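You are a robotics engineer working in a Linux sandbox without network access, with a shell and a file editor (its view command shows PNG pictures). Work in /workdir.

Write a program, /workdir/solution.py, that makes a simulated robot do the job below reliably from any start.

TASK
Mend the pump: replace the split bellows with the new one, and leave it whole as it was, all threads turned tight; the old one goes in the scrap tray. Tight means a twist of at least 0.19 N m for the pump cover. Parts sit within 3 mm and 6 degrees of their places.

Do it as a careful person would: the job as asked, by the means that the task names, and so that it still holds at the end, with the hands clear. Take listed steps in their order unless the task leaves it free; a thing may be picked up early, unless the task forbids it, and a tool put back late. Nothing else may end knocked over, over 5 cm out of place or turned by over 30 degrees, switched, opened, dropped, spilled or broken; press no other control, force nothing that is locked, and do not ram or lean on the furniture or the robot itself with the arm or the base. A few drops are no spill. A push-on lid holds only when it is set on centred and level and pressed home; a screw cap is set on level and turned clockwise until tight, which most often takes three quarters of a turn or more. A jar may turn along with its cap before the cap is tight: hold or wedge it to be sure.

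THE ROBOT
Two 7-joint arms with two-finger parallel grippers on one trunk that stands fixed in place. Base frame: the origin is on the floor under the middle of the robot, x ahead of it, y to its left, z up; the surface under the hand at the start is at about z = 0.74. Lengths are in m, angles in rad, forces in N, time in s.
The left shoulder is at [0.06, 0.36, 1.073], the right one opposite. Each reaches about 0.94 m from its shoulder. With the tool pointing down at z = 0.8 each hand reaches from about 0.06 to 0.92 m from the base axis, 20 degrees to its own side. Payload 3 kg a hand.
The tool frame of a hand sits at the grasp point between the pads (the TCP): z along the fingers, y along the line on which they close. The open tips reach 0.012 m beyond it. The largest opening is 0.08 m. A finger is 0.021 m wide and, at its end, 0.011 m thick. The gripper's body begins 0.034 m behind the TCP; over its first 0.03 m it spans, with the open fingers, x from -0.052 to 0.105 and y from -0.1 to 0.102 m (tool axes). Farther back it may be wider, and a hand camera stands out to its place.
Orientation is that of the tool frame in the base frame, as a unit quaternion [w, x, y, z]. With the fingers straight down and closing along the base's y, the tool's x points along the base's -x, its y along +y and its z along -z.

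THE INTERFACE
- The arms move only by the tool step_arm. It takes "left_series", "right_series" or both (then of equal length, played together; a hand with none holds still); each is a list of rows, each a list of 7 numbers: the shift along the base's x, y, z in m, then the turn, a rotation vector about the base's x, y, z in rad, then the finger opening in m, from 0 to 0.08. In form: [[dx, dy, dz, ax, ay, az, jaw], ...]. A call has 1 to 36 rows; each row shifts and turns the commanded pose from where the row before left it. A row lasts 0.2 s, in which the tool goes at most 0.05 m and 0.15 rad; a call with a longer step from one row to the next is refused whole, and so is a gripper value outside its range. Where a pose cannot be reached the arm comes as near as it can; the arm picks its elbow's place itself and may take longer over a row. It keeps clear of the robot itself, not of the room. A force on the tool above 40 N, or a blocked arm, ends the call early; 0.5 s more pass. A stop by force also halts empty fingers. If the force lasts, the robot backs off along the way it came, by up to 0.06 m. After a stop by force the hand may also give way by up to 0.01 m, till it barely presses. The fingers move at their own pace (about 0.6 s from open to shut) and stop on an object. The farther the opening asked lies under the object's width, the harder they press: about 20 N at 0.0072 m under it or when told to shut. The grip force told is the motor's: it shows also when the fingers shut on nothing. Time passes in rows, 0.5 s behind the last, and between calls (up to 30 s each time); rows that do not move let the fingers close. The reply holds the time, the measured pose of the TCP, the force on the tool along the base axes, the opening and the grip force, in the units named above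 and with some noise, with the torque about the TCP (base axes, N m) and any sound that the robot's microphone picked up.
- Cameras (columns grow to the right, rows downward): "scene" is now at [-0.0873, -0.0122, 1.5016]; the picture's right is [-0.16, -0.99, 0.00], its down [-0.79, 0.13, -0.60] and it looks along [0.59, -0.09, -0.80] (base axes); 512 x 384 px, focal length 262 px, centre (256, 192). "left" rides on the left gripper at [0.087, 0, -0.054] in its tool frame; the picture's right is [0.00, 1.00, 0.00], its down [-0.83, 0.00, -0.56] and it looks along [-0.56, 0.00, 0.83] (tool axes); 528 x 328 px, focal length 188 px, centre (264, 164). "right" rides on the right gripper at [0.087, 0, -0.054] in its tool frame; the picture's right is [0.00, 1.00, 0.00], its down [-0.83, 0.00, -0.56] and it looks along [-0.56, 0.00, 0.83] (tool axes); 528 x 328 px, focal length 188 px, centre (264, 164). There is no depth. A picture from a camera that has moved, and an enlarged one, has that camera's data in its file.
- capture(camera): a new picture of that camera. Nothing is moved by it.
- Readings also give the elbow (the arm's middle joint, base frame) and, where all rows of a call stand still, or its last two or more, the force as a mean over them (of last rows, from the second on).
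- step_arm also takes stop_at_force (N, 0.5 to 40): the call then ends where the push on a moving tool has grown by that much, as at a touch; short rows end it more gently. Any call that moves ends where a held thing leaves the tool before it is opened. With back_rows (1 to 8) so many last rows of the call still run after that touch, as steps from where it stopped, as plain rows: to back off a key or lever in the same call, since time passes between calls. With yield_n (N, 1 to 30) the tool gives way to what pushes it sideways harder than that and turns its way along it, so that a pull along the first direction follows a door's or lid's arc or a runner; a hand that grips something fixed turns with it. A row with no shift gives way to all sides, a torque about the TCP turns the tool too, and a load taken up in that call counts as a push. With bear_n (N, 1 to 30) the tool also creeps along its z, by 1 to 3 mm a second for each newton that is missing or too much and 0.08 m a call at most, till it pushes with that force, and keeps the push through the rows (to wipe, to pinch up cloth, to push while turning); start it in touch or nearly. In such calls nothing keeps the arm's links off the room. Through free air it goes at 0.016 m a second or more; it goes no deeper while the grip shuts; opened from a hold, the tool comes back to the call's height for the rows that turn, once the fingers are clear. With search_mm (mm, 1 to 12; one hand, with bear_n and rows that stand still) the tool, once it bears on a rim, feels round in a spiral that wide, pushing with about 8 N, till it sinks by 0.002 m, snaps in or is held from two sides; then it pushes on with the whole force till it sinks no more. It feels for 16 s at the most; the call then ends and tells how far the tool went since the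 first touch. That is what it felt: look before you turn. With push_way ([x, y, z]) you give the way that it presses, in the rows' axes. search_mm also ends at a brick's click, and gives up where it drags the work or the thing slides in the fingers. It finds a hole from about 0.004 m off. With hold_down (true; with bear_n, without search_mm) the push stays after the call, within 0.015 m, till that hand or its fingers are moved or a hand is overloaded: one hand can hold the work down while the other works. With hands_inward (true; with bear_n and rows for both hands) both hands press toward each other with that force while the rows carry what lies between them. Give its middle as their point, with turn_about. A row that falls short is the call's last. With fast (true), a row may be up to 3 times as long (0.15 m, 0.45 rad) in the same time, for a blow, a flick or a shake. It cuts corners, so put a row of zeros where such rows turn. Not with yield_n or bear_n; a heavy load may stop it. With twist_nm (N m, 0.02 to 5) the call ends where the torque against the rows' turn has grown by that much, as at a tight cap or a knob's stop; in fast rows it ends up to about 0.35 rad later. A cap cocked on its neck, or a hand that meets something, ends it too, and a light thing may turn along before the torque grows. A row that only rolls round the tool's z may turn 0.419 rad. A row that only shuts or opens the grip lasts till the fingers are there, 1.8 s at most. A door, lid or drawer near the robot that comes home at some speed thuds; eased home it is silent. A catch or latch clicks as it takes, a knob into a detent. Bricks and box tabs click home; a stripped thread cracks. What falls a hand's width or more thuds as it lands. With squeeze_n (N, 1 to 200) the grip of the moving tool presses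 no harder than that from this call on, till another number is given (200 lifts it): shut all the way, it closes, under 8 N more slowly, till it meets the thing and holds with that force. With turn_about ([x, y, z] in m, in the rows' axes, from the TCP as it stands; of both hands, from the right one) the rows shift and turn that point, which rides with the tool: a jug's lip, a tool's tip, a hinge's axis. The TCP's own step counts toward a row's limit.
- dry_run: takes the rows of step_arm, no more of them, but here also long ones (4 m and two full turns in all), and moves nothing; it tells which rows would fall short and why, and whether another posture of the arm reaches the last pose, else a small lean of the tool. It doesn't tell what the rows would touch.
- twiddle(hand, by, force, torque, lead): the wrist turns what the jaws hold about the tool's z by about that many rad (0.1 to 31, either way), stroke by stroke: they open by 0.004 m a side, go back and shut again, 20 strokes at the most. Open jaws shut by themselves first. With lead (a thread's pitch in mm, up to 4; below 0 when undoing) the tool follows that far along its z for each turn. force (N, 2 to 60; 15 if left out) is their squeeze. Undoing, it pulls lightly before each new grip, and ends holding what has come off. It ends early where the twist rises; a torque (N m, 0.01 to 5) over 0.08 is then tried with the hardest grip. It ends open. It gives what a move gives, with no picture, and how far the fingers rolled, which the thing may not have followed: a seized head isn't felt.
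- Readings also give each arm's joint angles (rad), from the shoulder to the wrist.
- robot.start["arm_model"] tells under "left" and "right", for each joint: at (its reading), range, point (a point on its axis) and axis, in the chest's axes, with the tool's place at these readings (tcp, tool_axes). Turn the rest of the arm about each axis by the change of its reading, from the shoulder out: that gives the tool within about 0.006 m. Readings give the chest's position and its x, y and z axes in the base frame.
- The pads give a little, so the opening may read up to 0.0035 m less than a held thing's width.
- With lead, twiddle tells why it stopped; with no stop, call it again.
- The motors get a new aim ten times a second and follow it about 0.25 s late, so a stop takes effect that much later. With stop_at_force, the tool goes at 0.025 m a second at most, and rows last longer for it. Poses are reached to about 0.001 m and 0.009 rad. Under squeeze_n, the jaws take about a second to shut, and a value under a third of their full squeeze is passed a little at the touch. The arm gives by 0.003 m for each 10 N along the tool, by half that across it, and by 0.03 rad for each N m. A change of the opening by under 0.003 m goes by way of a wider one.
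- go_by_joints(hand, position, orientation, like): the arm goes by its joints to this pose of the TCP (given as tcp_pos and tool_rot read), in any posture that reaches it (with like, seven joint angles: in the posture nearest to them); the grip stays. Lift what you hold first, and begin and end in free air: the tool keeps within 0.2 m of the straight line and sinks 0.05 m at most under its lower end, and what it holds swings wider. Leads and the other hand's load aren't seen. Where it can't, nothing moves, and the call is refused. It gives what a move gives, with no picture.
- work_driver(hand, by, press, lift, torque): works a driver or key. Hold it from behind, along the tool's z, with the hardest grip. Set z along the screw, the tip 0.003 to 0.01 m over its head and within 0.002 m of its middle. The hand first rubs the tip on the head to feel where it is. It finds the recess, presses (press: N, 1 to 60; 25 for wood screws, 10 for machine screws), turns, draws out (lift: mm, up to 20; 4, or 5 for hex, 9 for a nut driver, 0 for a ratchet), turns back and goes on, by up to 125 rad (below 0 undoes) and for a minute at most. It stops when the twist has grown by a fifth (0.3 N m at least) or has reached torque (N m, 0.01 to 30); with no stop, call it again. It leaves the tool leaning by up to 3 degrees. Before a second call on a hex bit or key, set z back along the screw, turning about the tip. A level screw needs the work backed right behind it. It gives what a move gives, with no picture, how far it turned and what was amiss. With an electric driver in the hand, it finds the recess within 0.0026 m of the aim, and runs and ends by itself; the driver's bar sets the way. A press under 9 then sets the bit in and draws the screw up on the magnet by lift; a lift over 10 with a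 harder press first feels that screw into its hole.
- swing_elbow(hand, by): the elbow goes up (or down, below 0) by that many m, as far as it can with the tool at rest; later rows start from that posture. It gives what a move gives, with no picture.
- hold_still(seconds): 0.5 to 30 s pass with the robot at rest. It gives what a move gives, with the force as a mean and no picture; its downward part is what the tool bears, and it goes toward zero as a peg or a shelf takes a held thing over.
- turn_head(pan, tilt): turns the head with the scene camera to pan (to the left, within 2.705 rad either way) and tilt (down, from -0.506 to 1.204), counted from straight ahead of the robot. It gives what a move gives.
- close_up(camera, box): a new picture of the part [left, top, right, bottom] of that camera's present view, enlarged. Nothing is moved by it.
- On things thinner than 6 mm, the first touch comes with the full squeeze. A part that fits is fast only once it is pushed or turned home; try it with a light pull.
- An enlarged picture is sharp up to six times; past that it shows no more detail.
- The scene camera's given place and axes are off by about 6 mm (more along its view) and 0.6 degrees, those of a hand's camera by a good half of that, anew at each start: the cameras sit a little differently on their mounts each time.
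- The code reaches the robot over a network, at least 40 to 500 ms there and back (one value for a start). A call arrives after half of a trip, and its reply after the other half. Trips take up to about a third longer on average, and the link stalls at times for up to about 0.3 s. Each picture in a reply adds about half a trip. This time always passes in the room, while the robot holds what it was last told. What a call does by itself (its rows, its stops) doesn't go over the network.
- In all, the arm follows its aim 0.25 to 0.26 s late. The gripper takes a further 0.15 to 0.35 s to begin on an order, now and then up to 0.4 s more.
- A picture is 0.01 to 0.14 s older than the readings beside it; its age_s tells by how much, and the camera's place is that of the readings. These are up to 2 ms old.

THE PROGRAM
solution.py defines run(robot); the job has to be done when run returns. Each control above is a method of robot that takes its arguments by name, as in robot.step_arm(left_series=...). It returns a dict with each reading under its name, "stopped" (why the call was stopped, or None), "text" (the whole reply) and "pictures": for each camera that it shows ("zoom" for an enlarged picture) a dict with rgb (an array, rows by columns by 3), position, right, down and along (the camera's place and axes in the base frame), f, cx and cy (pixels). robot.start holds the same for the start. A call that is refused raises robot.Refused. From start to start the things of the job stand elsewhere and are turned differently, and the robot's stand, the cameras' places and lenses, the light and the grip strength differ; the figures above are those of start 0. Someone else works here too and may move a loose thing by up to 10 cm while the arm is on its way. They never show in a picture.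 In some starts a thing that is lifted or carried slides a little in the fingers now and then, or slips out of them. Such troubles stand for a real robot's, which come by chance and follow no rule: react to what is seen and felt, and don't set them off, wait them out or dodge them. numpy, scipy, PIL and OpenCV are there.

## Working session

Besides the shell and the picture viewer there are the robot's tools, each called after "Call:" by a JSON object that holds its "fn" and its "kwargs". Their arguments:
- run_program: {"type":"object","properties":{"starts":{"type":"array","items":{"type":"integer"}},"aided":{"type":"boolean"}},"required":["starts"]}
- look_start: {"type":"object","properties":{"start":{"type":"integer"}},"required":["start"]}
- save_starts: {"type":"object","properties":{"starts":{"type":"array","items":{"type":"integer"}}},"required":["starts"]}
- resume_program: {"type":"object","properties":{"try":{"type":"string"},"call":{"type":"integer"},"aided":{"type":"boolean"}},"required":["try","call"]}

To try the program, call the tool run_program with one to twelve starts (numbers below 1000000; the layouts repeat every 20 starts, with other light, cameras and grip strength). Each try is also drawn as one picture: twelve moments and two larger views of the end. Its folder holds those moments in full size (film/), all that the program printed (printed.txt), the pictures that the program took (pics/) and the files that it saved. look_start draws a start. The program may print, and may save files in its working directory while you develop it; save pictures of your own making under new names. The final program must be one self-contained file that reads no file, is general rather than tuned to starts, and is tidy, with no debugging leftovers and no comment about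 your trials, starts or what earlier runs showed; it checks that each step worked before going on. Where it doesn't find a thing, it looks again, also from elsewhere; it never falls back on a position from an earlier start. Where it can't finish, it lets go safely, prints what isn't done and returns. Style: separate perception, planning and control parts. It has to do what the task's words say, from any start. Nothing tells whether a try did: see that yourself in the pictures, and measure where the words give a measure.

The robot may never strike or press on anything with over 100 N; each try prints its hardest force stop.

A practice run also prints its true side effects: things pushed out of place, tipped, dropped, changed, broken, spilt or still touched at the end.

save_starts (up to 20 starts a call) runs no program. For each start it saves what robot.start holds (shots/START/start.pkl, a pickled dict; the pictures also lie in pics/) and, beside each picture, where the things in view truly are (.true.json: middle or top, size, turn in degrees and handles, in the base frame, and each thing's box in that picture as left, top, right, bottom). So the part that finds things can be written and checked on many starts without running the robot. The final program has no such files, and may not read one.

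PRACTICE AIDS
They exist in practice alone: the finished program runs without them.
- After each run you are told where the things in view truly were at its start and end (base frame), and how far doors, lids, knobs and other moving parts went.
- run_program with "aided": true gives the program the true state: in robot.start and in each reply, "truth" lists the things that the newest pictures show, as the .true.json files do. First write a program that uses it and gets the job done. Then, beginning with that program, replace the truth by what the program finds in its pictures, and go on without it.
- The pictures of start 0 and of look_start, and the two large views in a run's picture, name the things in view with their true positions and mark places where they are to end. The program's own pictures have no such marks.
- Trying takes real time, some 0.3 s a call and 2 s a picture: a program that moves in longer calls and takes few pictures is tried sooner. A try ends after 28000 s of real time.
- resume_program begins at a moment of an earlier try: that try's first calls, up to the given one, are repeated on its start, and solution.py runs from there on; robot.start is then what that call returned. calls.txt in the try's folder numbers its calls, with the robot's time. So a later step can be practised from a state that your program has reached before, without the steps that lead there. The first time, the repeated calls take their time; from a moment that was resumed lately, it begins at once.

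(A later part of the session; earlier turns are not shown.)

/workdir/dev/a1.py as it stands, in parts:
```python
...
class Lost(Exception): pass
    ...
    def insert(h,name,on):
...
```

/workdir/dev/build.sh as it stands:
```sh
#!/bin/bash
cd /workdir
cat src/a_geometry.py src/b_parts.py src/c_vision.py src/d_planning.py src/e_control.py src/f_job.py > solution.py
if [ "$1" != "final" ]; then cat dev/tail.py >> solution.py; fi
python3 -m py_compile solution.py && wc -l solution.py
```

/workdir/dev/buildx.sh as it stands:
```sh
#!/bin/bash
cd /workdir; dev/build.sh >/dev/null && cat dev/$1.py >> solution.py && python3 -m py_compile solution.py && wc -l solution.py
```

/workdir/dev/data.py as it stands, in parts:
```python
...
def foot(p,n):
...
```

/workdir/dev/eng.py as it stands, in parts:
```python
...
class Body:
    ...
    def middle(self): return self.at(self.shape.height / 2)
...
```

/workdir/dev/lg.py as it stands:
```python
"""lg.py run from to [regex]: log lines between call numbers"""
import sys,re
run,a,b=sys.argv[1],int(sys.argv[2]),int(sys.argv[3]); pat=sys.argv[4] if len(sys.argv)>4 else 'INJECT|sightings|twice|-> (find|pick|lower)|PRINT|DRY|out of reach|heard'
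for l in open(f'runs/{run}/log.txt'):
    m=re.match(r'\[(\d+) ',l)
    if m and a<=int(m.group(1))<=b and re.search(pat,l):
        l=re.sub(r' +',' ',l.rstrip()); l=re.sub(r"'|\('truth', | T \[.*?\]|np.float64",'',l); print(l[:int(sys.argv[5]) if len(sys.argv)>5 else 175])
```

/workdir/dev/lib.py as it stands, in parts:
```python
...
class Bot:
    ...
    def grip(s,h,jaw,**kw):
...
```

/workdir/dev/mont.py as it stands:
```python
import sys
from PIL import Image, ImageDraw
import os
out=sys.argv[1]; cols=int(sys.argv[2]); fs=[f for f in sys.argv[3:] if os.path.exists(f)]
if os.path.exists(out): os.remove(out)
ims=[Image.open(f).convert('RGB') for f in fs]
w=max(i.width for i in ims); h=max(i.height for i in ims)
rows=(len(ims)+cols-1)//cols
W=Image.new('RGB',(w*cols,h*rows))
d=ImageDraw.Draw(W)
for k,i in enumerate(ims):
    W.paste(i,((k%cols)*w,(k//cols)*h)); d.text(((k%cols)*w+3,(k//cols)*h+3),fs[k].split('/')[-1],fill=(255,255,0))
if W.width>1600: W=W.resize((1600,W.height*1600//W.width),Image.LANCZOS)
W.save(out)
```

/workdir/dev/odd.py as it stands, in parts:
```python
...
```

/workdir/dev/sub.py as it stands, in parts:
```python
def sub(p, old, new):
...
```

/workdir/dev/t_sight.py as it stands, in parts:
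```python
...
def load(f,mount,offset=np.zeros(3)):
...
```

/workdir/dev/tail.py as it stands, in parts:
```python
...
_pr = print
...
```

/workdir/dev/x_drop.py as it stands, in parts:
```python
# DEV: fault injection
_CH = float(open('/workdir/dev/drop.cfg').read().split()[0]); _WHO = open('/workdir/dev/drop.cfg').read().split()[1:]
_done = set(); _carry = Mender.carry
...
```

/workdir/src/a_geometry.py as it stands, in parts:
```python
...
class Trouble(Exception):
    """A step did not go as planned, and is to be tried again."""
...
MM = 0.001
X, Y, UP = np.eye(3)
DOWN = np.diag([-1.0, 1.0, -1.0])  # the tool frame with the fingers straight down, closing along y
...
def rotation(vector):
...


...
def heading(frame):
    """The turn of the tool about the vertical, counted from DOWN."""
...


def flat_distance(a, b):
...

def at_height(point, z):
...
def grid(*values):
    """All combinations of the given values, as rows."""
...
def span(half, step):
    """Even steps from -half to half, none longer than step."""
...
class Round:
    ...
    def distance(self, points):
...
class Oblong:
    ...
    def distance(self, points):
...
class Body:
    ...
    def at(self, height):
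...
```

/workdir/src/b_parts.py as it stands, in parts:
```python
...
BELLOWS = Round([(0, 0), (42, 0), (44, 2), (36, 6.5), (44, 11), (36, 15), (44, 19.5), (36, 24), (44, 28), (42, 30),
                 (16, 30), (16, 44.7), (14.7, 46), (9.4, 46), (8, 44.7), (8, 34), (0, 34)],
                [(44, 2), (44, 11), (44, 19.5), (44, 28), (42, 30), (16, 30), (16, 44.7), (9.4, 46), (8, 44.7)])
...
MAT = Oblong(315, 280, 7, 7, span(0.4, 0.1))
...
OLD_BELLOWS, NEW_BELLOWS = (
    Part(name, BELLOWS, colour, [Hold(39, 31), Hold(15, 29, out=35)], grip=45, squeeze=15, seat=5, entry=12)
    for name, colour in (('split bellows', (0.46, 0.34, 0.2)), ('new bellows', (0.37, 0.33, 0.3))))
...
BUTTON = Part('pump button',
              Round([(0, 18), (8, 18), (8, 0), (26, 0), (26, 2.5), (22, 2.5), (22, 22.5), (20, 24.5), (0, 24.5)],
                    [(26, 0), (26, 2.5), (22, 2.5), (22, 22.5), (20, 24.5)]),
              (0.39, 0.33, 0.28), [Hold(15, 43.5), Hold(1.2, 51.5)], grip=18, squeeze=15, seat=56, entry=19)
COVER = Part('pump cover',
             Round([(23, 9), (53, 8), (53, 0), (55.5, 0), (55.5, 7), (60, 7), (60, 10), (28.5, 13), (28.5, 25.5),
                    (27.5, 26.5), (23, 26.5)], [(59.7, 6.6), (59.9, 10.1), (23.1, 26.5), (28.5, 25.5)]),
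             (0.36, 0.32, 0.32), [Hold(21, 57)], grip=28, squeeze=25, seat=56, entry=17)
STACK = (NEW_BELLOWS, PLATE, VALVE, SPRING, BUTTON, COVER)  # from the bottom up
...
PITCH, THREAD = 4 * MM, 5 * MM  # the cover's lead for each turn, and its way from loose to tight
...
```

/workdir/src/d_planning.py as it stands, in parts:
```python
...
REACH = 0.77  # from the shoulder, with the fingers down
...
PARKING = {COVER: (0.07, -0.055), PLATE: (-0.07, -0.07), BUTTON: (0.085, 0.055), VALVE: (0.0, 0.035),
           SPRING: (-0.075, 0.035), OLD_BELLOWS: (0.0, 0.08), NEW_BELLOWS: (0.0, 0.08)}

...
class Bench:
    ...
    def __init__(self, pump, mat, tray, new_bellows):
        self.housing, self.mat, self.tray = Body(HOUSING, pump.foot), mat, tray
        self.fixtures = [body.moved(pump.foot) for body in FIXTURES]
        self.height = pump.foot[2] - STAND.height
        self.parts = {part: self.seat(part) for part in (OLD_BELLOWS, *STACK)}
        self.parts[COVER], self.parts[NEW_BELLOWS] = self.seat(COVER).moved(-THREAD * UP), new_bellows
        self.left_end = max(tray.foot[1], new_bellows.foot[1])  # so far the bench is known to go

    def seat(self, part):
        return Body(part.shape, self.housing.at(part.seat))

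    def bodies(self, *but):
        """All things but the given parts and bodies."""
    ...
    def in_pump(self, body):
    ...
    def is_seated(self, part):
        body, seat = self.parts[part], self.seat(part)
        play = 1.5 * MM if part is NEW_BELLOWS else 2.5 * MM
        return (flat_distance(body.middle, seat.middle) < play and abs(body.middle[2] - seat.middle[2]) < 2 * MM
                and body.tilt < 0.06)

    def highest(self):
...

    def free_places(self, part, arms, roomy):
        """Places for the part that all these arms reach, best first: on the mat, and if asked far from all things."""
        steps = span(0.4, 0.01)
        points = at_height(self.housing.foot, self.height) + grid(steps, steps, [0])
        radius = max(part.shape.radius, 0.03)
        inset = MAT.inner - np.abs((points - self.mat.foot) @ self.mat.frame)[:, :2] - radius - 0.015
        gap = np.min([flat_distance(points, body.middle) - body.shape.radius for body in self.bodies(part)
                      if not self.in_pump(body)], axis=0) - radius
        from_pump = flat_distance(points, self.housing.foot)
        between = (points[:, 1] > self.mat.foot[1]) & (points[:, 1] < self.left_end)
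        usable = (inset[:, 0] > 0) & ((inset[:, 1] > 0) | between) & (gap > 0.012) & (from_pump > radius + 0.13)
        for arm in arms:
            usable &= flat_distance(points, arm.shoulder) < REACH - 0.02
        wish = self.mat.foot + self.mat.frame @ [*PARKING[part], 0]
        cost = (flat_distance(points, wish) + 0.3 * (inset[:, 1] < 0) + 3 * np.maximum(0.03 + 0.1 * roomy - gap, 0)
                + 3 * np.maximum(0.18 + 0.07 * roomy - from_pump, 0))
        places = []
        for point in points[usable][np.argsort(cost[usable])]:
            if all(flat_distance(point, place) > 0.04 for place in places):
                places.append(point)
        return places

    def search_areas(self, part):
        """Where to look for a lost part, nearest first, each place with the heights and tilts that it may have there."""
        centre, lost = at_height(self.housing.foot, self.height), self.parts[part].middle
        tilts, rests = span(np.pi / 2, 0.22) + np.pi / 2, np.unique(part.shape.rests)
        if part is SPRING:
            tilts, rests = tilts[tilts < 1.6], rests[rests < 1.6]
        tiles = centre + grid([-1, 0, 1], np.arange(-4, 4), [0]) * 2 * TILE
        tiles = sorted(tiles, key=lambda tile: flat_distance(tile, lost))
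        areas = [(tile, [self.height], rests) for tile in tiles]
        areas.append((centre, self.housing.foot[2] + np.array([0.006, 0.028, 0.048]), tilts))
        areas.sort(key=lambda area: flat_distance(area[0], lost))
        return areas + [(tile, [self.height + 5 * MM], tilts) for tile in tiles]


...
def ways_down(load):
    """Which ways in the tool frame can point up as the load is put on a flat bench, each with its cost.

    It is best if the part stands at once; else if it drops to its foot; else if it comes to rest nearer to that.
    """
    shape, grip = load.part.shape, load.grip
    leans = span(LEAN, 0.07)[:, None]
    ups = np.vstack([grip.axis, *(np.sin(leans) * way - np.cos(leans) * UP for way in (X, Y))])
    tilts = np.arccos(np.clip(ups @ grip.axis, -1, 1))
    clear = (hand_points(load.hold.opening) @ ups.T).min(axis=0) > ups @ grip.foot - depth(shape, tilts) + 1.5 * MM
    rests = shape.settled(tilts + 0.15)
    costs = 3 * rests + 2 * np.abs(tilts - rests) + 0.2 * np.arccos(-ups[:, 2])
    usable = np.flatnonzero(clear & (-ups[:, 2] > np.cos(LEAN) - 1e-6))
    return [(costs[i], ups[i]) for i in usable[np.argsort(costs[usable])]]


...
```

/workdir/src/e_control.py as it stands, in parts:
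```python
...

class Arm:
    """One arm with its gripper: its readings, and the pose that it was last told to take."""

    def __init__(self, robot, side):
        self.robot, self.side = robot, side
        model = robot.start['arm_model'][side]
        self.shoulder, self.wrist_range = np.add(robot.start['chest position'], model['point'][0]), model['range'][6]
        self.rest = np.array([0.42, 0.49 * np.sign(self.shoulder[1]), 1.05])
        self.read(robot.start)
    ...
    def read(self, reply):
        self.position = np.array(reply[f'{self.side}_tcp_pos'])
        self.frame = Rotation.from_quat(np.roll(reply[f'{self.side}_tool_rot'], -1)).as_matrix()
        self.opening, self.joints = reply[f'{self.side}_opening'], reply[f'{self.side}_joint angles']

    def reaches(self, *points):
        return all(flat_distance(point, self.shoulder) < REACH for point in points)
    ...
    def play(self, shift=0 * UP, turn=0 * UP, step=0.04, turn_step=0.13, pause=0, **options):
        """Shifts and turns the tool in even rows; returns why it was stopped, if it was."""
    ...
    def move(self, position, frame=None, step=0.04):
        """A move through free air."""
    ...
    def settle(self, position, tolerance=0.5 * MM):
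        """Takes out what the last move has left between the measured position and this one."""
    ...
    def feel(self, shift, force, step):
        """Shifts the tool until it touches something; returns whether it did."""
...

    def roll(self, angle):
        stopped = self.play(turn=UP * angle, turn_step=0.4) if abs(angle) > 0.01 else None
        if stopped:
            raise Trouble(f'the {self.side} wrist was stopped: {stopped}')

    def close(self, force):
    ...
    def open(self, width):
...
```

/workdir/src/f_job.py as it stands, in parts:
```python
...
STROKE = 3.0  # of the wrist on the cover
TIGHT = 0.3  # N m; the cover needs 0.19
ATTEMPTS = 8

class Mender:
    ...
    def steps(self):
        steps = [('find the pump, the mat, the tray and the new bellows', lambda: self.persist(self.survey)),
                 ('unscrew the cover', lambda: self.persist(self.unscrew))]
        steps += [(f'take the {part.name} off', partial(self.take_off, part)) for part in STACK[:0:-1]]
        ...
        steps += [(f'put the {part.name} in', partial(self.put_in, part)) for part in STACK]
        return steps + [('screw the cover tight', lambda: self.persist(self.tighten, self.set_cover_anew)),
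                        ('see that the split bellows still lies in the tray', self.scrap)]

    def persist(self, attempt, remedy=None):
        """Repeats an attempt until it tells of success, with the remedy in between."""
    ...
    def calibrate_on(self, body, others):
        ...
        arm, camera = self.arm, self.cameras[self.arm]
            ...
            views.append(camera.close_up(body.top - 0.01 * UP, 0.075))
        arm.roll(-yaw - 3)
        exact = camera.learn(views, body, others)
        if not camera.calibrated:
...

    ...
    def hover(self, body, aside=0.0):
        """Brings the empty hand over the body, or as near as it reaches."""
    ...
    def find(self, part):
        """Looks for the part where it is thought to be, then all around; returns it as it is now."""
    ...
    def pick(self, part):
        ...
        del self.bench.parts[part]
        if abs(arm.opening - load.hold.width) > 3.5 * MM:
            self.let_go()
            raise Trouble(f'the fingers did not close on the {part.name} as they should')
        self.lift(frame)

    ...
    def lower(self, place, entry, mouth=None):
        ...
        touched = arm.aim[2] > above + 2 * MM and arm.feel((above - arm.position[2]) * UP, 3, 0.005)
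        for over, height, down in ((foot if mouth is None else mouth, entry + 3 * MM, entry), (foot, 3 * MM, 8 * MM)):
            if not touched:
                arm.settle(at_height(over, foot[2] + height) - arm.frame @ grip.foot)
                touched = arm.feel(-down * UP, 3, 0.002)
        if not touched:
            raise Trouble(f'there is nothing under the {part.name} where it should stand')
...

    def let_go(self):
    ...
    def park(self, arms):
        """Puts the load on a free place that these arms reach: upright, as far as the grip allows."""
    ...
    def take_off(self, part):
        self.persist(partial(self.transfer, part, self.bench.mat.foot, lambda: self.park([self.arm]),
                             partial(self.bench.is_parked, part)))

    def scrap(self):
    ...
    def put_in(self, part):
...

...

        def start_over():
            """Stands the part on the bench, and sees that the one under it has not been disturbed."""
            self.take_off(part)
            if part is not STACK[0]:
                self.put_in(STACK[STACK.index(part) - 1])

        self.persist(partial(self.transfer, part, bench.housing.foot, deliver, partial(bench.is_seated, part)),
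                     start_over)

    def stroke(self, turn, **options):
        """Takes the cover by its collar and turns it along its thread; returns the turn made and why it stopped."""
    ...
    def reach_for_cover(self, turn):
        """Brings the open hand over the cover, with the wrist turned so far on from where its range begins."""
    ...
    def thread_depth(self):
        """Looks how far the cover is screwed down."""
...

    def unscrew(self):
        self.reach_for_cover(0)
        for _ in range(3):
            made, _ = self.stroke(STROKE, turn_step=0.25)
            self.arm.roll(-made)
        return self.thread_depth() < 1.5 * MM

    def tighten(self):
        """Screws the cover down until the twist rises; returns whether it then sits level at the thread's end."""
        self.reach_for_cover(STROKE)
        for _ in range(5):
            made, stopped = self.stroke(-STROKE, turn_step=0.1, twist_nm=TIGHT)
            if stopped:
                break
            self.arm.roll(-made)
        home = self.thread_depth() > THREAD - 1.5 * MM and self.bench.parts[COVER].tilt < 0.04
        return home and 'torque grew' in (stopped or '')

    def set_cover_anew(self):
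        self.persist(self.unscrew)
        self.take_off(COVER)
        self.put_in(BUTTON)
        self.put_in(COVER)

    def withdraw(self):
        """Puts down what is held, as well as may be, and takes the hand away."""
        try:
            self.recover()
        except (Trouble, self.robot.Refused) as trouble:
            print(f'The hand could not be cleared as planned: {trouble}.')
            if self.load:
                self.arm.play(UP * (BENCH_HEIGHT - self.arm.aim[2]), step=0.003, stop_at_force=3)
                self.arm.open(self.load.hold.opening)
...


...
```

```bash
cd /workdir && cat dev/sub.py && cat > /tmp/ed.py <<'E'
import sys; sys.path.insert(0,'/workdir/dev')
from sub import *
sub(P,"""        self.left_end = max(tray.foot[1], new_bellows.foot[1])  # so far the bench is known to go
""","""        self.left_end = max(tray.foot[1], new_bellows.foot[1])  # so far the bench is known to go
        self.homes = {part: mat.foot + mat.frame @ [*place, 0] for part, place in PARKING.items()}
        self.homes[NEW_BELLOWS] = new_bellows.foot
""")
sub(P,"SPRING: (-0.075, 0.035), OLD_BELLOWS: (0.0, 0.08), NEW_BELLOWS: (0.0, 0.08)}","SPRING: (-0.075, 0.035), OLD_BELLOWS: (0.0, 0.08)}")
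between(P,"    def free_places(","    def search_areas(",'''    def free_places(self, part, arms, roomy):
        """Places for the part that all these arms reach, best first: near its home, and if asked far from all things."""
        steps = span(0.4, 0.01)
        points = at_height(self.housing.foot, self.height) + grid(steps, steps, [0])
        radius = max(part.shape.radius, 0.03)
        inset = MAT.inner - np.abs((points - self.mat.foot) @ self.mat.frame)[:, :2] - radius - 0.015
        between = (points[:, 1] > self.mat.foot[1]) & (points[:, 1] < self.left_end)
        usable = (inset[:, 0] > 0) & ((inset[:, 1] > 0) | between)
        usable |= flat_distance(points, self.homes[NEW_BELLOWS]) < 0.025
        for arm in arms:
            usable &= flat_distance(points, arm.shoulder) < REACH
        points = points[usable]
        gap = np.min([body.distance(points + 2 * MM * UP) for body in self.bodies(part)], axis=0) - radius
        cost = (flat_distance(points, self.homes[part]) + 3 * np.maximum(0.03 + 0.1 * roomy - gap, 0)
                + 3 * np.maximum(0.18 + 0.07 * roomy - flat_distance(points, self.housing.foot), 0))
        places = []
        for index in np.argsort(cost):
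            if gap[index] > 0.012 and all(flat_distance(points[index], place) > 0.04 for place in places):
                places.append(points[index])
        return places

''')
sub(P,"0.2 * np.arccos(-ups[:, 2])","0.2 * np.arccos(np.minimum(-ups[:, 2], 1))")
sub(P,"""        play = 1.5 * MM if part is NEW_BELLOWS else 2.5 * MM
        return (flat_distance(body.middle, seat.middle) < play and abs(body.middle[2] - seat.middle[2]) < 2 * MM
                and body.tilt < 0.06)
""","""        play, tilt = (1.5 * MM, 0.02) if part.shape in (BELLOWS, COVER.shape) else (2.5 * MM, 0.06)
        return (flat_distance(body.middle, seat.middle) < play and abs(body.middle[2] - seat.middle[2]) < 2 * MM
                and body.tilt < tilt)
""")
sub(C,"""        self.opening, self.joints = reply[f'{self.side}_opening'], reply[f'{self.side}_joint angles']
""","""        self.opening, self.joints = reply[f'{self.side}_opening'], reply[f'{self.side}_joint angles']
        self.weight = -reply[f'{self.side}_force'][2]
""")
sub(C,"""    def roll(self, angle):
""","""    def comes_free(self):
        \"\"\"Tries what it holds with a light pull, and sets it back if more than one part's weight hangs on.\"\"\"
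        stopped = self.play(8 * MM * UP, step=0.004, pause=7)
        if self.weight > HEAVY:
            self.move(self.aim - 8 * MM * UP, step=0.002)
            return False
        return not stopped

    def roll(self, angle):
""")
sub(C,"class Arm:","HEAVY = 1.4  # N; more than any one part weighs, less than the pump\n\n\nclass Arm:")
sub(J,"        arm.roll(-yaw - 3)\n","        arm.roll(-heading(arm.aim_frame))\n")
sub(J,"""        if abs(arm.opening - load.hold.width) > 3.5 * MM:
            self.let_go()
            raise Trouble(f'the fingers did not close on the {part.name} as they should')
""","""        if abs(arm.opening - load.hold.width) > 3.5 * MM or (part is COVER and not arm.comes_free()):
            self.let_go()
            raise Trouble(f'the {part.name} could not be taken up')
""")
sub(J,"""        for over, height, down in ((foot if mouth is None else mouth, entry + 3 * MM, entry), (foot, 3 * MM, 8 * MM)):
            if not touched:
                arm.settle(at_height(over, foot[2] + height) - arm.frame @ grip.foot)
                touched = arm.feel(-down * UP, 3, 0.002)
""","""        for over, start, end in ((foot if mouth is None else mouth, entry + 3 * MM, entry / 2), (foot, entry / 2, -5 * MM)):
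            if not touched:
                arm.settle(at_height(over, foot[2] + start) - arm.frame @ grip.foot)
                touched = arm.feel((end - start) * UP, 3, 0.002)
""")
sub(J,"""        self.persist(partial(self.transfer, part, self.bench.mat.foot, lambda: self.park([self.arm]),
                             partial(self.bench.is_parked, part)))
""","""        def loosen():
            if self.bench.in_pump(self.find(COVER)):
                self.unscrew()

        self.persist(partial(self.transfer, part, self.bench.homes[part], lambda: self.park([self.arm]),
                             partial(self.bench.is_parked, part)), loosen if part is COVER else None)
""")
sub(J,"""            self.take_off(part)
            if part is not STACK[0]:
                self.put_in(STACK[STACK.index(part) - 1])
""","""            self.take_off(part)
            self.put_in(STACK[STACK.index(part) - 1])
""")
sub(J,"""                     start_over)""","""                     None if part is NEW_BELLOWS else start_over)""")
sub(J,"lambda: self.persist(self.tighten, self.set_cover_anew)","lambda: self.persist(self.tighten)")
between(J,"    def unscrew(self):","    def withdraw(self):",'''    def unscrew(self):
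        """Turns the cover back; where it binds, it is turned on a little rather than forced."""
        self.reach_for_cover(0)
        for _ in range(3):
            made, stopped = self.stroke(STROKE, turn_step=0.25, twist_nm=BINDING)
            if stopped:
                self.arm.roll(1 - made)
                self.stroke(-1, turn_step=0.1, twist_nm=TIGHT)
                self.thread_depth()
                return False
            self.arm.roll(-made)
        return self.thread_depth() < 1.5 * MM

    def tighten(self):
        """Screws the cover down until the twist rises, and rises again at once; it must then sit at the thread's end."""
        self.reach_for_cover(STROKE)
        rose = tight = False
        for _ in range(6):
            made, stopped = self.stroke(-STROKE, turn_step=0.1, twist_nm=TIGHT)
            rose, rose_before = 'torque grew' in (stopped or ''), rose
            if tight := rose and rose_before and abs(made) < 0.4:
                break
            self.arm.roll(-made)
        if self.thread_depth() > THREAD - 1.5 * MM and self.bench.parts[COVER].tilt < 0.04:
            return tight
        self.persist(self.unscrew)
        self.take_off(COVER)
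        self.put_in(BUTTON)
        self.put_in(COVER)
        return False

''')
sub(J,"ATTEMPTS = 8","BINDING = 1.0  # N m; the cover is not turned back harder\nATTEMPTS = 8")
E
python3 /tmp/ed.py && cat > dev/x_torque.py <<'E'

_t0 = Mender.tighten; _u0 = Mender.unscrew
def _probe(s, sign, n, tag):
    arm, cover = s.arm, s.bench.parts[COVER]
    s.hover(cover); arm.jaw = 0.079; arm.move(cover.top + 0.015 * UP); arm.move(cover.at(COVER.grip)); arm.settle(cover.at(COVER.grip)); arm.close(40)
    out = []; h0 = heading(arm.frame)
    for i in range(n):
        o = s.robot.step_arm(right_series=[[0, 0, 0, 0, 0, sign * 0.012, 0], [0] * 7, [0] * 7, [0] * 7]); arm.read(o)
        out.append('%.3f:%.2f' % (heading(arm.frame) - h0, o['right_wrist_torque'][2]))
        if sign < 0 and abs(o['right_wrist_torque'][2]) > 0.35: break
    arm.aim_frame = rotation(UP * sign * 0.012 * len(out)) @ arm.aim_frame
    _pr(tag, *out); arm.open(0.079); arm.move(arm.aim + 0.02 * UP, DOWN)
def _u1(s):
    if 'probed' not in _S: _S['probed'] = 1; _probe(s, 1, 16, 'as found, undoing')
    return _u0(s)
def _t1(s):
    r = _t0(s); _probe(s, 1, 22, 'mended, undoing'); _probe(s, -1, 40, 'doing up'); return r
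Mender.tighten = _t1; Mender.unscrew = _u1
E
dev/buildx.sh x_torque
```

```text
def sub(p, old, new):
    s=open(p).read(); assert s.count(old)==1, (p, s.count(old), old); open(p,'w').write(s.replace(old,new))
def between(p, a, b, new):
    s=open(p).read(); i=s.index(a); j=s.index(b,i+1) if b else len(s); open(p,'w').write(s[:i]+new+s[j:])
G='src/a_geometry.py'; B='src/b_parts.py'; V='src/c_vision.py'; P='src/d_planning.py'; C='src/e_control.py'; J='src/f_job.py'; T='dev/tail.py'
1617 solution.py
```

Call:
{"fn": "run_program", "kwargs": {"starts": [5]}}

```text
start 5: the program ran to its end; ended at 859 s after 517 calls; force stops 0; side effects: none; picture: runs/027_start5/film.png
truly, at the start (base frame, m): new bellows middle [0.781, 0.104, 0.763], turned 33.0 degrees; pump button middle [0.53, -0.12, 0.818], turned -90.0 degrees; pump cover middle [0.53, -0.12, 0.814], turned -90.0 degrees; scrap tray top [0.537, 0.073, 0.744], turned -83.0 degrees; pump lid housing middle [0.52, -0.12, 0.779], turned -90.0 degrees; scrap tray middle [0.537, 0.073, 0.755], turned -83.0 degrees; leaflet middle [0.884, -0.209, 0.873], turned -85.0 degrees; spare stopper middle [0.5, -0.65, 0.755], turned 90.0 degrees
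truly, at the end (base frame, m): new bellows middle [0.531, -0.121, 0.778], turned 32.0 degrees; pump button middle [0.53, -0.122, 0.818], turned -91.0 degrees; pump cover middle [0.53, -0.121, 0.814], turned -12.0 degrees; split bellows middle [0.537, 0.075, 0.767], turned -90.0 degrees; scrap tray top [0.537, 0.073, 0.744], turned -83.0 degrees; spare stopper middle [0.5, -0.65, 0.755], turned 90.0 degrees; cream spares box left inner wall middle [0.507, -0.772, 0.741], turned to 0.0 degrees (shut 90.0, open 0.0); cream spares box left wall top middle [0.507, -0.804, 0.741], turned to 0.0 degrees (shut 90.0, open 0.0)
truly, parts that move: cream spares box left inner wall turns from 90 (shut) to 0 (open) degrees: 0 at the start, 0 to 0 on the way, 0 at the end; cream spares box left back ear turns from 90 (shut) to 0 (open) degrees: 0 at the start, 0 to 0 on the way, 0 at the end; cream spares box left outer wall turns from 90 (shut) to 0 (open) degrees: -0 at the start, -0 to -0 on the way, -0 at the end; cream spares box left lid wing turns from 90 (shut) to 0 (open) degrees: 0 at the start, 0 to 0 on the way, 0 at the end; cream spares box left front ear turns from 90 (shut) to 0 (open) degrees: -0 at the start, -0 to -0 on the way, -0 at the end; cream spares box left wall top turns from 90 (shut) to 0 (open) degrees: 0 at the start, 0 to 0 on the way, 0 at the end
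as found, undoing 0.008:-0.03 0.018:-0.14 0.028:-0.23 0.034:-0.31 0.050:-0.32 0.060:-0.37 0.072:-0.31 0.086:-0.32 0.094:-0.26 0.106:-0.33 0.120:-0.30 0.132:-0.36 0.146:-0.33 0.156:-0.28 0.166:-0.28 0.184:-0.31
mended, undoing 0.004:-0.11 0.014:-0.28 0.022:-0.29 0.032:-0.32 0.044:-0.33 0.058:-0.36 0.070:-0.34 0.086:-0.34 0.096:-0.34 0.110:-0.36 0.120:-0.36 0.130:-0.33 0.140:-0.29 0.158:-0.32 0.168:-0.28 0.180:-0.28 0.190:-0.22 0.206:-0.26 0.218:-0.24 0.229:-0.22 0.239:-0.21 0.251:-0.19
doing up -0.014:0.02 -0.024:0.00 -0.040:0.01 -0.044:0.17 -0.054:0.20 -0.066:0.27 -0.078:0.18 -0.090:0.24 -0.100:0.26 -0.116:0.27 -0.124:0.27 -0.140:0.28 -0.148:0.29 -0.162:0.30 -0.172:0.29 -0.190:0.30 -0.196:0.35 -0.212:0.30 -0.220:0.37
The pump is mended.
```

```bash
cd /workdir && grep -E "stroke|-> lower" runs/027_start5/log.txt | cut -c1-110 | tail -12; python3 dev/odd.py 027; echo "1.0 valve" > dev/drop.cfg; dev/buildx.sh x_drop
```

```text
[195 326]    -> lower ('gap 0.4', 'off', [0.4, 0.2], 'tilt 0', 'rot', [0.0, -0.0, 0.0])
[221 375]    -> lower ('gap 0.5', 'off', [2.0, 1.5], 'tilt 0', 'rot', [0.0, -0.0, 0.0])
[262 449]    -> lower ('gap 1.1', 'off', [0.4, 0.8], 'tilt 0', 'rot', [0.0, 0.0, 0.0])
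[295 503]    -> lower ('gap 0.5', 'off', [0.1, 0.2], 'tilt 0', 'rot', [0.0, -0.0, 0.0])
[323 546]    -> lower ('gap 5.6', 'off', [0.8, 0.9], 'tilt 0', 'rot', [0.0, -0.0, 0.0])
[353 593]    -> lower ('gap 0.0', 'off', [0.1, 0.1], 'tilt 0', 'rot', [0.0, -0.0, 0.0])
[384 638]    -> lower ('gap 0.5', 'off', [-0.0, -0.7], 'tilt 0', 'rot', [0.0, -0.0, 0.0])
[409 678]    -> lower ('gap 0.5', 'off', [-0.4, 0.3], 'tilt 0', 'rot', [0.0, -0.0, 0.0])
[424 705]    -> stroke (np.float64(-3.0), None)
[432 722]    -> stroke (np.float64(-3.0), None)
[441 739]    -> stroke (np.float64(-1.79), 'stopped in row 19 (right hand): the torque grew by the amount aske
[449 750]    -> stroke (np.float64(-0.09), 'stopped in row 3 (right hand): the torque grew by the amount asked
027_start5 [517 858] END
   P new bellows: [237 403] step [0.5291, -0.1197, 0.8734] op 0.0803 left hand out of reach, approached as far as the arm can: row 4 (row 4: joint 7 at its end (1 is at
   P vent valve: [327 550] measure (0.5321 -0.1203 0.7917 tilt 0.4) sup 0.87 d [ 0.6 0.1 -6.3] 1.1s
   S: [513 847] PRINT The pump is mended.
1621 solution.py
```

Call:
{"fn": "run_program", "kwargs": {"starts": [3,9], "aided": true}}

```text
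start 3: the program ran to its end; ended at 804 s after 318 calls; force stops 0; side effects: none; picture: runs/028_start3/film.png
truly, at the start (base frame, m): new bellows middle [0.702, 0.114, 0.763], turned 7.0 degrees; pump button middle [0.63, -0.07, 0.818], turned -90.0 degrees; pump cover middle [0.63, -0.07, 0.814], turned -90.0 degrees; scrap tray top [0.56, 0.207, 0.744], turned -98.0 degrees; pump lid housing middle [0.62, -0.07, 0.779], turned -90.0 degrees; scrap tray middle [0.56, 0.207, 0.755], turned -98.0 degrees
truly, at the end (base frame, m): new bellows middle [0.702, 0.114, 0.763], turned 7.0 degrees; pressure plate middle [0.632, -0.07, 0.792], turned -90.0 degrees; vent valve middle [0.632, -0.07, 0.807], turned -90.0 degrees; valve spring middle [0.595, -0.199, 0.75], turned -89.0 degrees; pump button middle [0.733, -0.24, 0.752], turned -85.0 degrees; pump cover middle [0.713, -0.36, 0.753], turned 65.0 degrees; split bellows middle [0.632, -0.07, 0.778], turned -90.0 degrees; scrap tray top [0.56, 0.207, 0.744], turned -98.0 degrees; spare stopper middle [0.6, -0.6, 0.755], turned 90.0 degrees; cream spares box left inner wall middle [0.607, -0.722, 0.741], turned to 0.0 degrees (shut 90.0, open 0.0); scrap tray middle [0.56, 0.207, 0.755], turned -98.0 degrees; cream spares box left wall top middle [0.607, -0.754, 0.741], turned to 0.0 degrees (shut 90.0, open 0.0); cream spares box left front ear middle [0.524, -0.797, 0.741], turned to -0.0 degrees (shut 90.0, open 0.0)
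truly, parts that move: cream spares box left inner wall turns from 90 (shut) to 0 (open) degrees: 0 at the start, 0 to 0 on the way, 0 at the end; cream spares box left wall top turns from 90 (shut) to 0 (open) degrees: 0 at the start, 0 to 0 on the way, 0 at the end; cream spares box left front ear turns from 90 (shut) to 0 (open) degrees: -0 at the start, -0 to -0 on the way, -0 at the end; cream spares box left back ear turns from 90 (shut) to 0 (open) degrees: 0 at the start, 0 to 0 on the way, 0 at the end; cream spares box left outer wall turns from 90 (shut) to 0 (open) degrees: -0 at the start, -0 to -0 on the way, -0 at the end; cream spares box left lid wing turns from 90 (shut) to 0 (open) degrees: 0 at the start, 0 to 0 on the way, 0 at the end; cream spares box back wall turns from 90 (shut) to 0 (open) degrees: -0 at the start, -0 to -0 on the way, -0 at the end; cream spares box front wall turns from 90 (shut) to 0 (open) degrees: 0 at the start, 0 to 0 on the way, 0 at the end
Once more: injected drop of the valve spring.
Gave up: the valve spring is not to be found. Not done: take the valve spring off; take the vent valve off; take the pressure plate off; put the split bellows in the scrap tray; put the new bellows in; put the pressure plate in; put the vent valve in; put the valve spring in; put the pump button in; put the pump cover in; screw the cover tight; see that the split bellows still lies in the tray.

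start 9: the program ran to its end; ended at 504 s after 157 calls; force stops 0; side effects: none; picture: runs/028_start9/film.png
truly, at the start (base frame, m): new bellows middle [0.644, 0.166, 0.763], turned 109.0 degrees; pump button middle [0.53, -0.02, 0.818], turned -90.0 degrees; pump cover middle [0.53, -0.02, 0.814], turned -90.0 degrees; scrap tray top [0.482, 0.26, 0.744], turned -90.0 degrees; scrap tray middle [0.482, 0.26, 0.755], turned -90.0 degrees; leaflet middle [0.876, -0.017, 0.873], turned -81.0 degrees; pump lid housing middle [0.52, -0.02, 0.779], turned -90.0 degrees
truly, at the end (base frame, m): new bellows middle [0.644, 0.166, 0.763], turned 109.0 degrees; pressure plate middle [0.53, -0.02, 0.792], turned -89.0 degrees; vent valve middle [0.53, -0.02, 0.807], turned -89.0 degrees; valve spring middle [0.52, -0.059, 0.798], turned -89.0 degrees; pump button middle [0.63, -0.199, 0.752], turned -89.0 degrees; pump cover middle [0.62, -0.319, 0.753], turned 69.0 degrees; split bellows middle [0.53, -0.02, 0.778], turned -89.0 degrees; scrap tray top [0.482, 0.26, 0.744], turned -90.0 degrees; spare stopper middle [0.5, -0.55, 0.755], turned 90.0 degrees; cream spares box left inner wall middle [0.507, -0.672, 0.741], turned to 0.0 degrees (shut 90.0, open 0.0); scrap tray middle [0.482, 0.26, 0.755], turned -90.0 degrees; cream spares box left wall top middle [0.507, -0.704, 0.741], turned to 0.0 degrees (shut 90.0, open 0.0); cream spares box left front ear middle [0.424, -0.747, 0.741], turned to -0.0 degrees (shut 90.0, open 0.0); cream spares box left outer wall middle [0.507, -0.737, 0.741], turned to -0.0 degrees (shut 90.0, open 0.0); cream spares box left back ear middle [0.589, -0.747, 0.741], turned to 0.0 degrees (shut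 90.0, open 0.0)
truly, parts that move: cream spares box left inner wall turns from 90 (shut) to 0 (open) degrees: 0 at the start, 0 to 0 on the way, 0 at the end; cream spares box left wall top turns from 90 (shut) to 0 (open) degrees: 0 at the start, 0 to 0 on the way, 0 at the end; cream spares box left front ear turns from 90 (shut) to 0 (open) degrees: -0 at the start, -0 to -0 on the way, -0 at the end; cream spares box left outer wall turns from 90 (shut) to 0 (open) degrees: -0 at the start, -0 to -0 on the way, -0 at the end; cream spares box left back ear turns from 90 (shut) to 0 (open) degrees: 0 at the start, 0 to 0 on the way, 0 at the end; cream spares box left lid wing turns from 90 (shut) to 0 (open) degrees: 0 at the start, 0 to 0 on the way, 0 at the end
Once more: injected drop of the valve spring.
Once more: the right hand cannot get at the valve spring.
Once more: the right hand cannot get at the valve spring.
Once more: the right hand cannot get at the valve spring.
Once more: the right hand cannot get at the valve spring.
Once more: the right hand cannot get at the valve spring.
Once more: the right hand cannot get at the valve spring.
Once more: the right hand cannot get at the valve spring.
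Gave up: the right hand cannot get at the valve spring. Not done: take the valve spring off; take the vent valve off; take the pressure plate off; put the split bellows in the scrap tray; put the new bellows in; put the pressure plate in; put the vent valve in; put the valve spring in; put the pump button in; put the pump cover in; screw the cover tight; see that the split bellows still lies in the tray.
```

```bash
cd /workdir && python3 dev/lg.py 028_start3 105 200 'INJECT|sightings|twice|measure |-> (find|pick|lower)|PRINT|DRY' 200 | head -24; echo; python3 dev/lg.py 028_start9 100 160 'INJECT|sightings|twice|measure |-> (find|pick|lower)|DRY' 200 | head; ls runs/028_start3/pics | sed -n '25,45p' | tr '\n' ' '
```

```text
[106 163] measure (0.7329 -0.2396 0.7416 tilt 0.0) sup 0.72 d [-0.2 0.2 0. ] 0.9s
[106 163] -> find ([0.7329, -0.2396, 0.7539], tilt 0, [0.733, -0.24, 0.752], 0))
[108 167] measure (0.6324 -0.0701 0.8040 tilt 0.0) sup 0.74 d [ 2. -0.5 0. ] 1.1s
[109 167] -> find ([0.6324, -0.0701, 0.814], tilt 0, [0.632, -0.07, 0.814], 0))
[111 172] measure (0.6328 -0.0704 0.8040 tilt 0.0) sup 0.51 d [ 0.4 -0.3 0. ] 2.7s
[113 177] measure (0.6326 -0.0703 0.8040 tilt 0.0) sup 0.53 d [-0.2 0. 0. ] 2.8s
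[121 189] -> pick (op, 0.0136, hold, 0, grip, (0.0016 -0.0000 0.0152 tilt 180.0), rot, [0.0, -0.0, -0.0])
[121 189] INJECT valve spring from pump row 4 of 8
[123 196] PRINT Once more: injected drop of the valve spring.
[128 201] measure None sup 0.00 d None 0.1s
[128 201] measure None sup 0.00 d None 0.1s
[130 203] sightings 32 poses at [ 0.63 -0.07 0.75]: [] 2.2s
[132 206] sightings 489 poses at [ 0.63 -0.07 0.77]: [(0.5902 -0.1234 0.7789 tilt 17.7), (0.5960 -0.0121 0.7816 tilt 34.0), (0.5892 -0.0338 0.7617 tilt 74.7)] 33.5s
[136 240] measure (0.5867 -0.1311 0.7789 tilt 17.7) sup 0.22 d [-3.5 -7.7 0. ] 1.1s
[136 240] measure_twice (0.5888 -0.1290 0.7754 tilt 15.7) sup 0.07 colour [0.36 0.33 0.3 ] 1.6s
[140 244] measure (0.5930 -0.0101 0.7816 tilt 34.0) sup 0.33 d [-3. 2.1 0. ] 0.9s
[140 244] measure_twice (0.5945 -0.0110 0.7730 tilt 28.9) sup 0.12 colour [0.36 0.33 0.31] 1.6s
[142 248] sightings 32 poses at [ 0.5 -0.07 0.75]: [] 3.0s
[144 253] sightings 32 poses at [ 0.63 -0.2 0.75]: [(0.5992 -0.1976 0.7338 tilt 5.6), (0.6001 -0.1976 0.7342 tilt 8.6), (0.5962 -0.1977 0.7365 tilt 1.0)] 3.3s
[148 260] measure (0.6011 -0.1969 0.7338 tilt 5.6) sup 0.52 d [1.9 0.6 0. ] 0.9s
[148 260] measure_twice (0.5978 -0.1979 0.7397 tilt 6.6) sup 0.41 colour [0.35 0.33 0.32] 1.7s
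[152 264] measure (0.6020 -0.1970 0.7342 tilt 8.6) sup 0.51 d [1.9 0.7 0. ] 0.9s
[152 264] measure_twice (0.5981 -0.1977 0.7401 tilt 8.6) sup 0.40 colour [0.35 0.33 0.32] 1.7s
[154 268] sightings 32 poses at [0.63 0.06 0.75]: [] 3.3s

[100 180] measure (0.5299 -0.0200 0.8041 tilt 0.0) sup 0.61 d [0.3 0.1 0. ] 2.8s
[103 188] -> pick (op, 0.0135, hold, 0, grip, (-0.0000 0.0000 0.0150 tilt 180.0), rot, [-0.0, 0.0, -0.01])
[103 188] INJECT valve spring from pump row 0 of 8
[110 200] measure None sup 0.00 d None 0.1s
[110 200] measure None sup 0.00 d None 0.1s
[112 202] sightings 32 poses at [ 0.53 -0.02 0.75]: [] 2.2s
[114 206] sightings 489 poses at [ 0.53 -0.02 0.77]: [(0.5240 -0.0582 0.8032 tilt 45.3), (0.5217 -0.0580 0.8004 tilt 34.6), (0.5212 -0.0546 0.8017 tilt 33.7)] 29.9s
[118 240] measure (0.5248 -0.0632 0.8032 tilt 45.3) sup 0.32 d [ 0.6 -5.7 0. ] 1.3s
[118 240] measure_twice (0.5331 -0.0609 0.7916 tilt 44.9) sup 0.31 colour [0.37 0.33 0.3 ] 2.3s
[122 246] measure (0.5209 -0.0612 0.8019 tilt 33.5) sup 0.59 d [-1. -4.9 1.6] 1.2s
022_zoom.json 022_zoom.png 024_zoom.json 024_zoom.png 057_zoom.json 057_zoom.png 058_zoom.json 058_zoom.png 061_zoom.json 061_zoom.png 062_zoom.json 062_zoom.png 065_zoom.json 065_zoom.png 067_zoom.json 067_zoom.png 073_zoom.json 073_zoom.png 076_zoom.json 076_zoom.png 077_zoom.json 
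```

```bash
cd /workdir && cat dev/pics.py | head -30; python3 dev/pics.py 028_start3 144-152; cp m1.png m2.png; python3 dev/pics.py 028_start9 114-124;  python3 dev/lg.py 028_start9 122 130 'twice|-> (find|search)|DRY' 200 | head -5
```

```text
"""pics.py run call [call...] : montage of the pictures taken at these calls"""
import sys,os,subprocess,glob
run=sys.argv[1] if os.path.isdir(sys.argv[1]) else 'runs/'+sys.argv[1]
calls=[l.split() for l in open(run+'/calls.txt') if l.strip() and l.split()[0].isdigit()]
shots=[(int(c[0]),c[3]) for c in calls if c[3] in('close_up','capture')]
files=[f for f in sorted(glob.glob(run+'/pics/*.png'),key=lambda f:int(os.path.basename(f).split('_')[0])) if not os.path.basename(f).startswith('000')]
assert len(files)==len(shots),(len(files),len(shots))
m={c:f for (c,_),f in zip(shots,files)}
if __name__=='__main__':
    sel=[]
    for a in sys.argv[2:]:
        lo,hi=(map(int,a.split('-')) if '-' in a else (int(a),int(a)))
        sel+=[m[c] for c in sorted(m) if lo<=c<=hi]
    print([ (c,os.path.basename(f)) for c,f in m.items() if f in sel])
    subprocess.run(['python3','dev/mont.py','m1.png',str(min(len(sel),4 if len(sel)>6 else 3))]+sel)
[(144, '173_zoom.png'), (146, '175_zoom.png'), (148, '177_zoom.png'), (150, '179_zoom.png'), (152, '181_zoom.png')]
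[(114, '141_zoom.png'), (116, '144_zoom.png'), (118, '146_zoom.png'), (120, '148_zoom.png'), (122, '150_zoom.png'), (123, '151_zoom.png')]
[122 246] measure_twice (0.5289 -0.0579 0.7887 tilt 28.4) sup 0.53 colour [0.38 0.33 0.29] 2.0s
[122 246] -> search ([0.5242, -0.058, 0.7975], tilt 28, [0.52, -0.059, 0.798], 0))
[123 246] -> find ([0.5242, -0.058, 0.7975], tilt 28, [0.52, -0.059, 0.798], 0))
[128 283] -> find ([0.524, -0.0582, 0.7975], tilt 28, [0.52, -0.059, 0.798], 0))
```

View /workdir/m2.png

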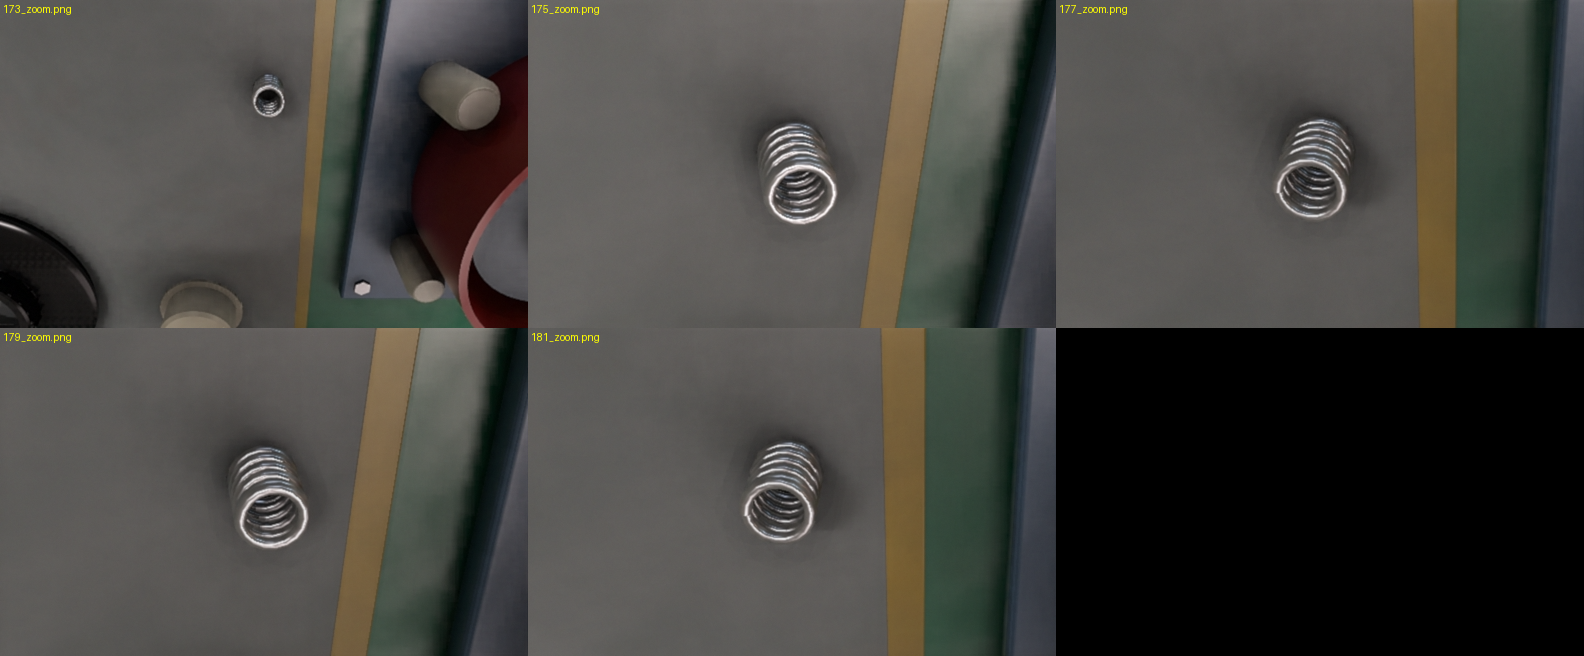

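View /workdir/m1.png

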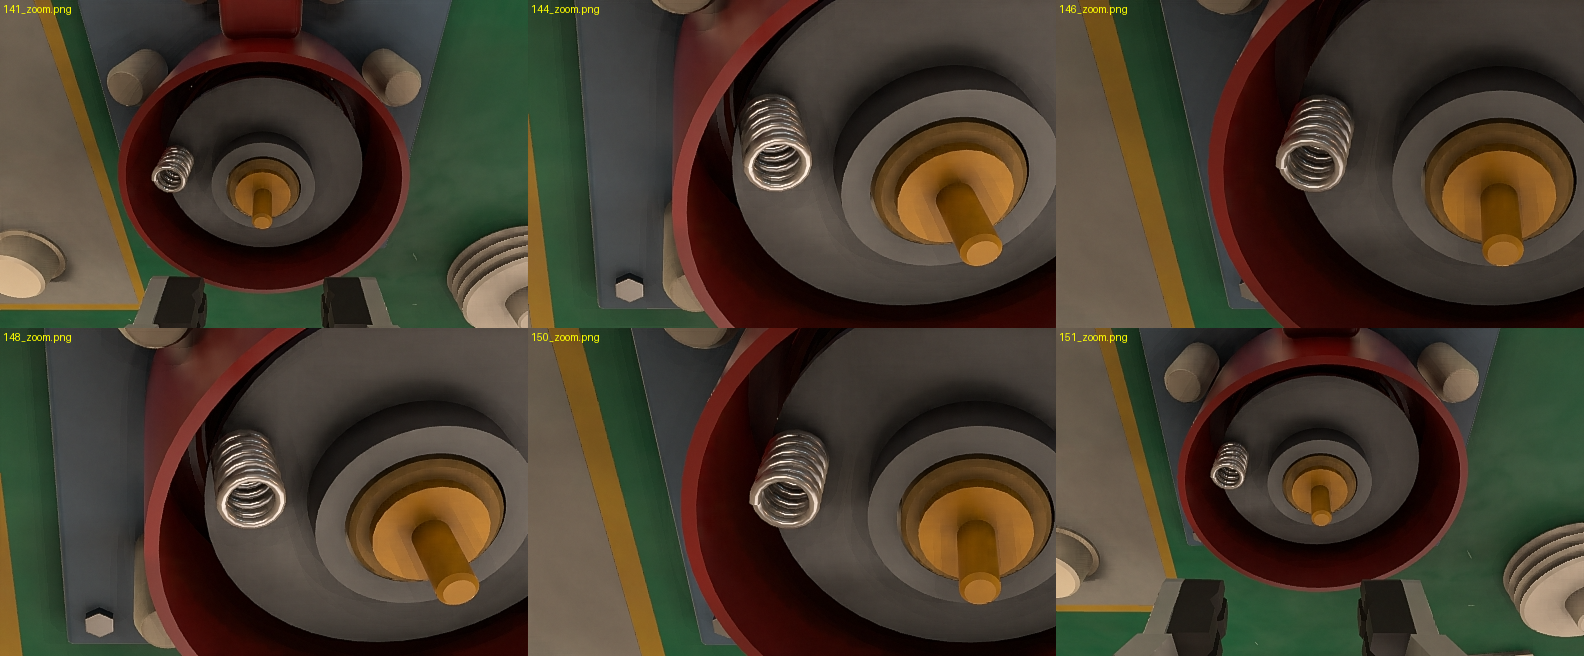

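```bash
cd /workdir && grep -l "left the" runs/0[01]*/log.txt runs/0[01]*/printed.txt 2>/dev/null; grep -h "left the" runs/0[01]*/log.txt | cut -c1-200 | head; cat dev/E.py; cat runs/028_start3/pics/175_zoom.json | head -c 600; grep calibrate runs/028_start3/log.txt
```

```text
runs/016_start3/log.txt
runs/019_start12/log.txt
runs/012_start1/printed.txt
runs/016_start3/printed.txt
runs/019_start12/printed.txt
[81 141]    step [0.631, -0.0681, 0.8562] F [-0.3, 0.9, -0.5] T [-0.01, -0.01, 0.02] op 0.0002 stopped in row 1 (right hand): the held thing left the tool; the commanded pose is now the measured one
[81 141]   TROUBLE in park the right arm was stopped: stopped in row 1 (right hand): the held thing left the tool; the commanded pose is now the measured one
[179 269]    step [0.4791, 0.0456, 0.8676] F [-0.4, 1.2, -0.2] T [-0.16, -0.04, -0.01] op 0.0 stopped in row 8 (right hand): the held thing left the tool; the commanded pose is now the measured one
[179 269] PRINT Once more: the right arm was stopped: stopped in row 8 (right hand): the held thing left the tool; the commanded pose is now the measured one.
import os
for _f in ('a_geometry','b_parts','c_vision'):
    exec(compile(open('/workdir/src/%s.py'%_f).read(),_f,'exec'))
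{"position": [0.5135, -0.2225, 0.916], "right": [0.0048, 1.0, 0.0038], "down": [0.8244, -0.0062, 0.5659], "along": [0.5659, 0.0005, -0.8244], "f": 966.1, "cx": 143.6, "cy": 297.2, "age_s": 0.043}[21 34]    calibrate (0.6304 -0.0696 0.7500 tilt 0.0) sup 0.71 mount [ 0.4 -1.  -0.6  1.9  2.3 -0.4] 1.4s
[175 316]    calibrate (0.6326 -0.0694 0.7497 tilt 0.0) sup 0.84 mount [ 0.2 -1.9 -0.6  0.7 -2.  -1.2] 1.3s
```

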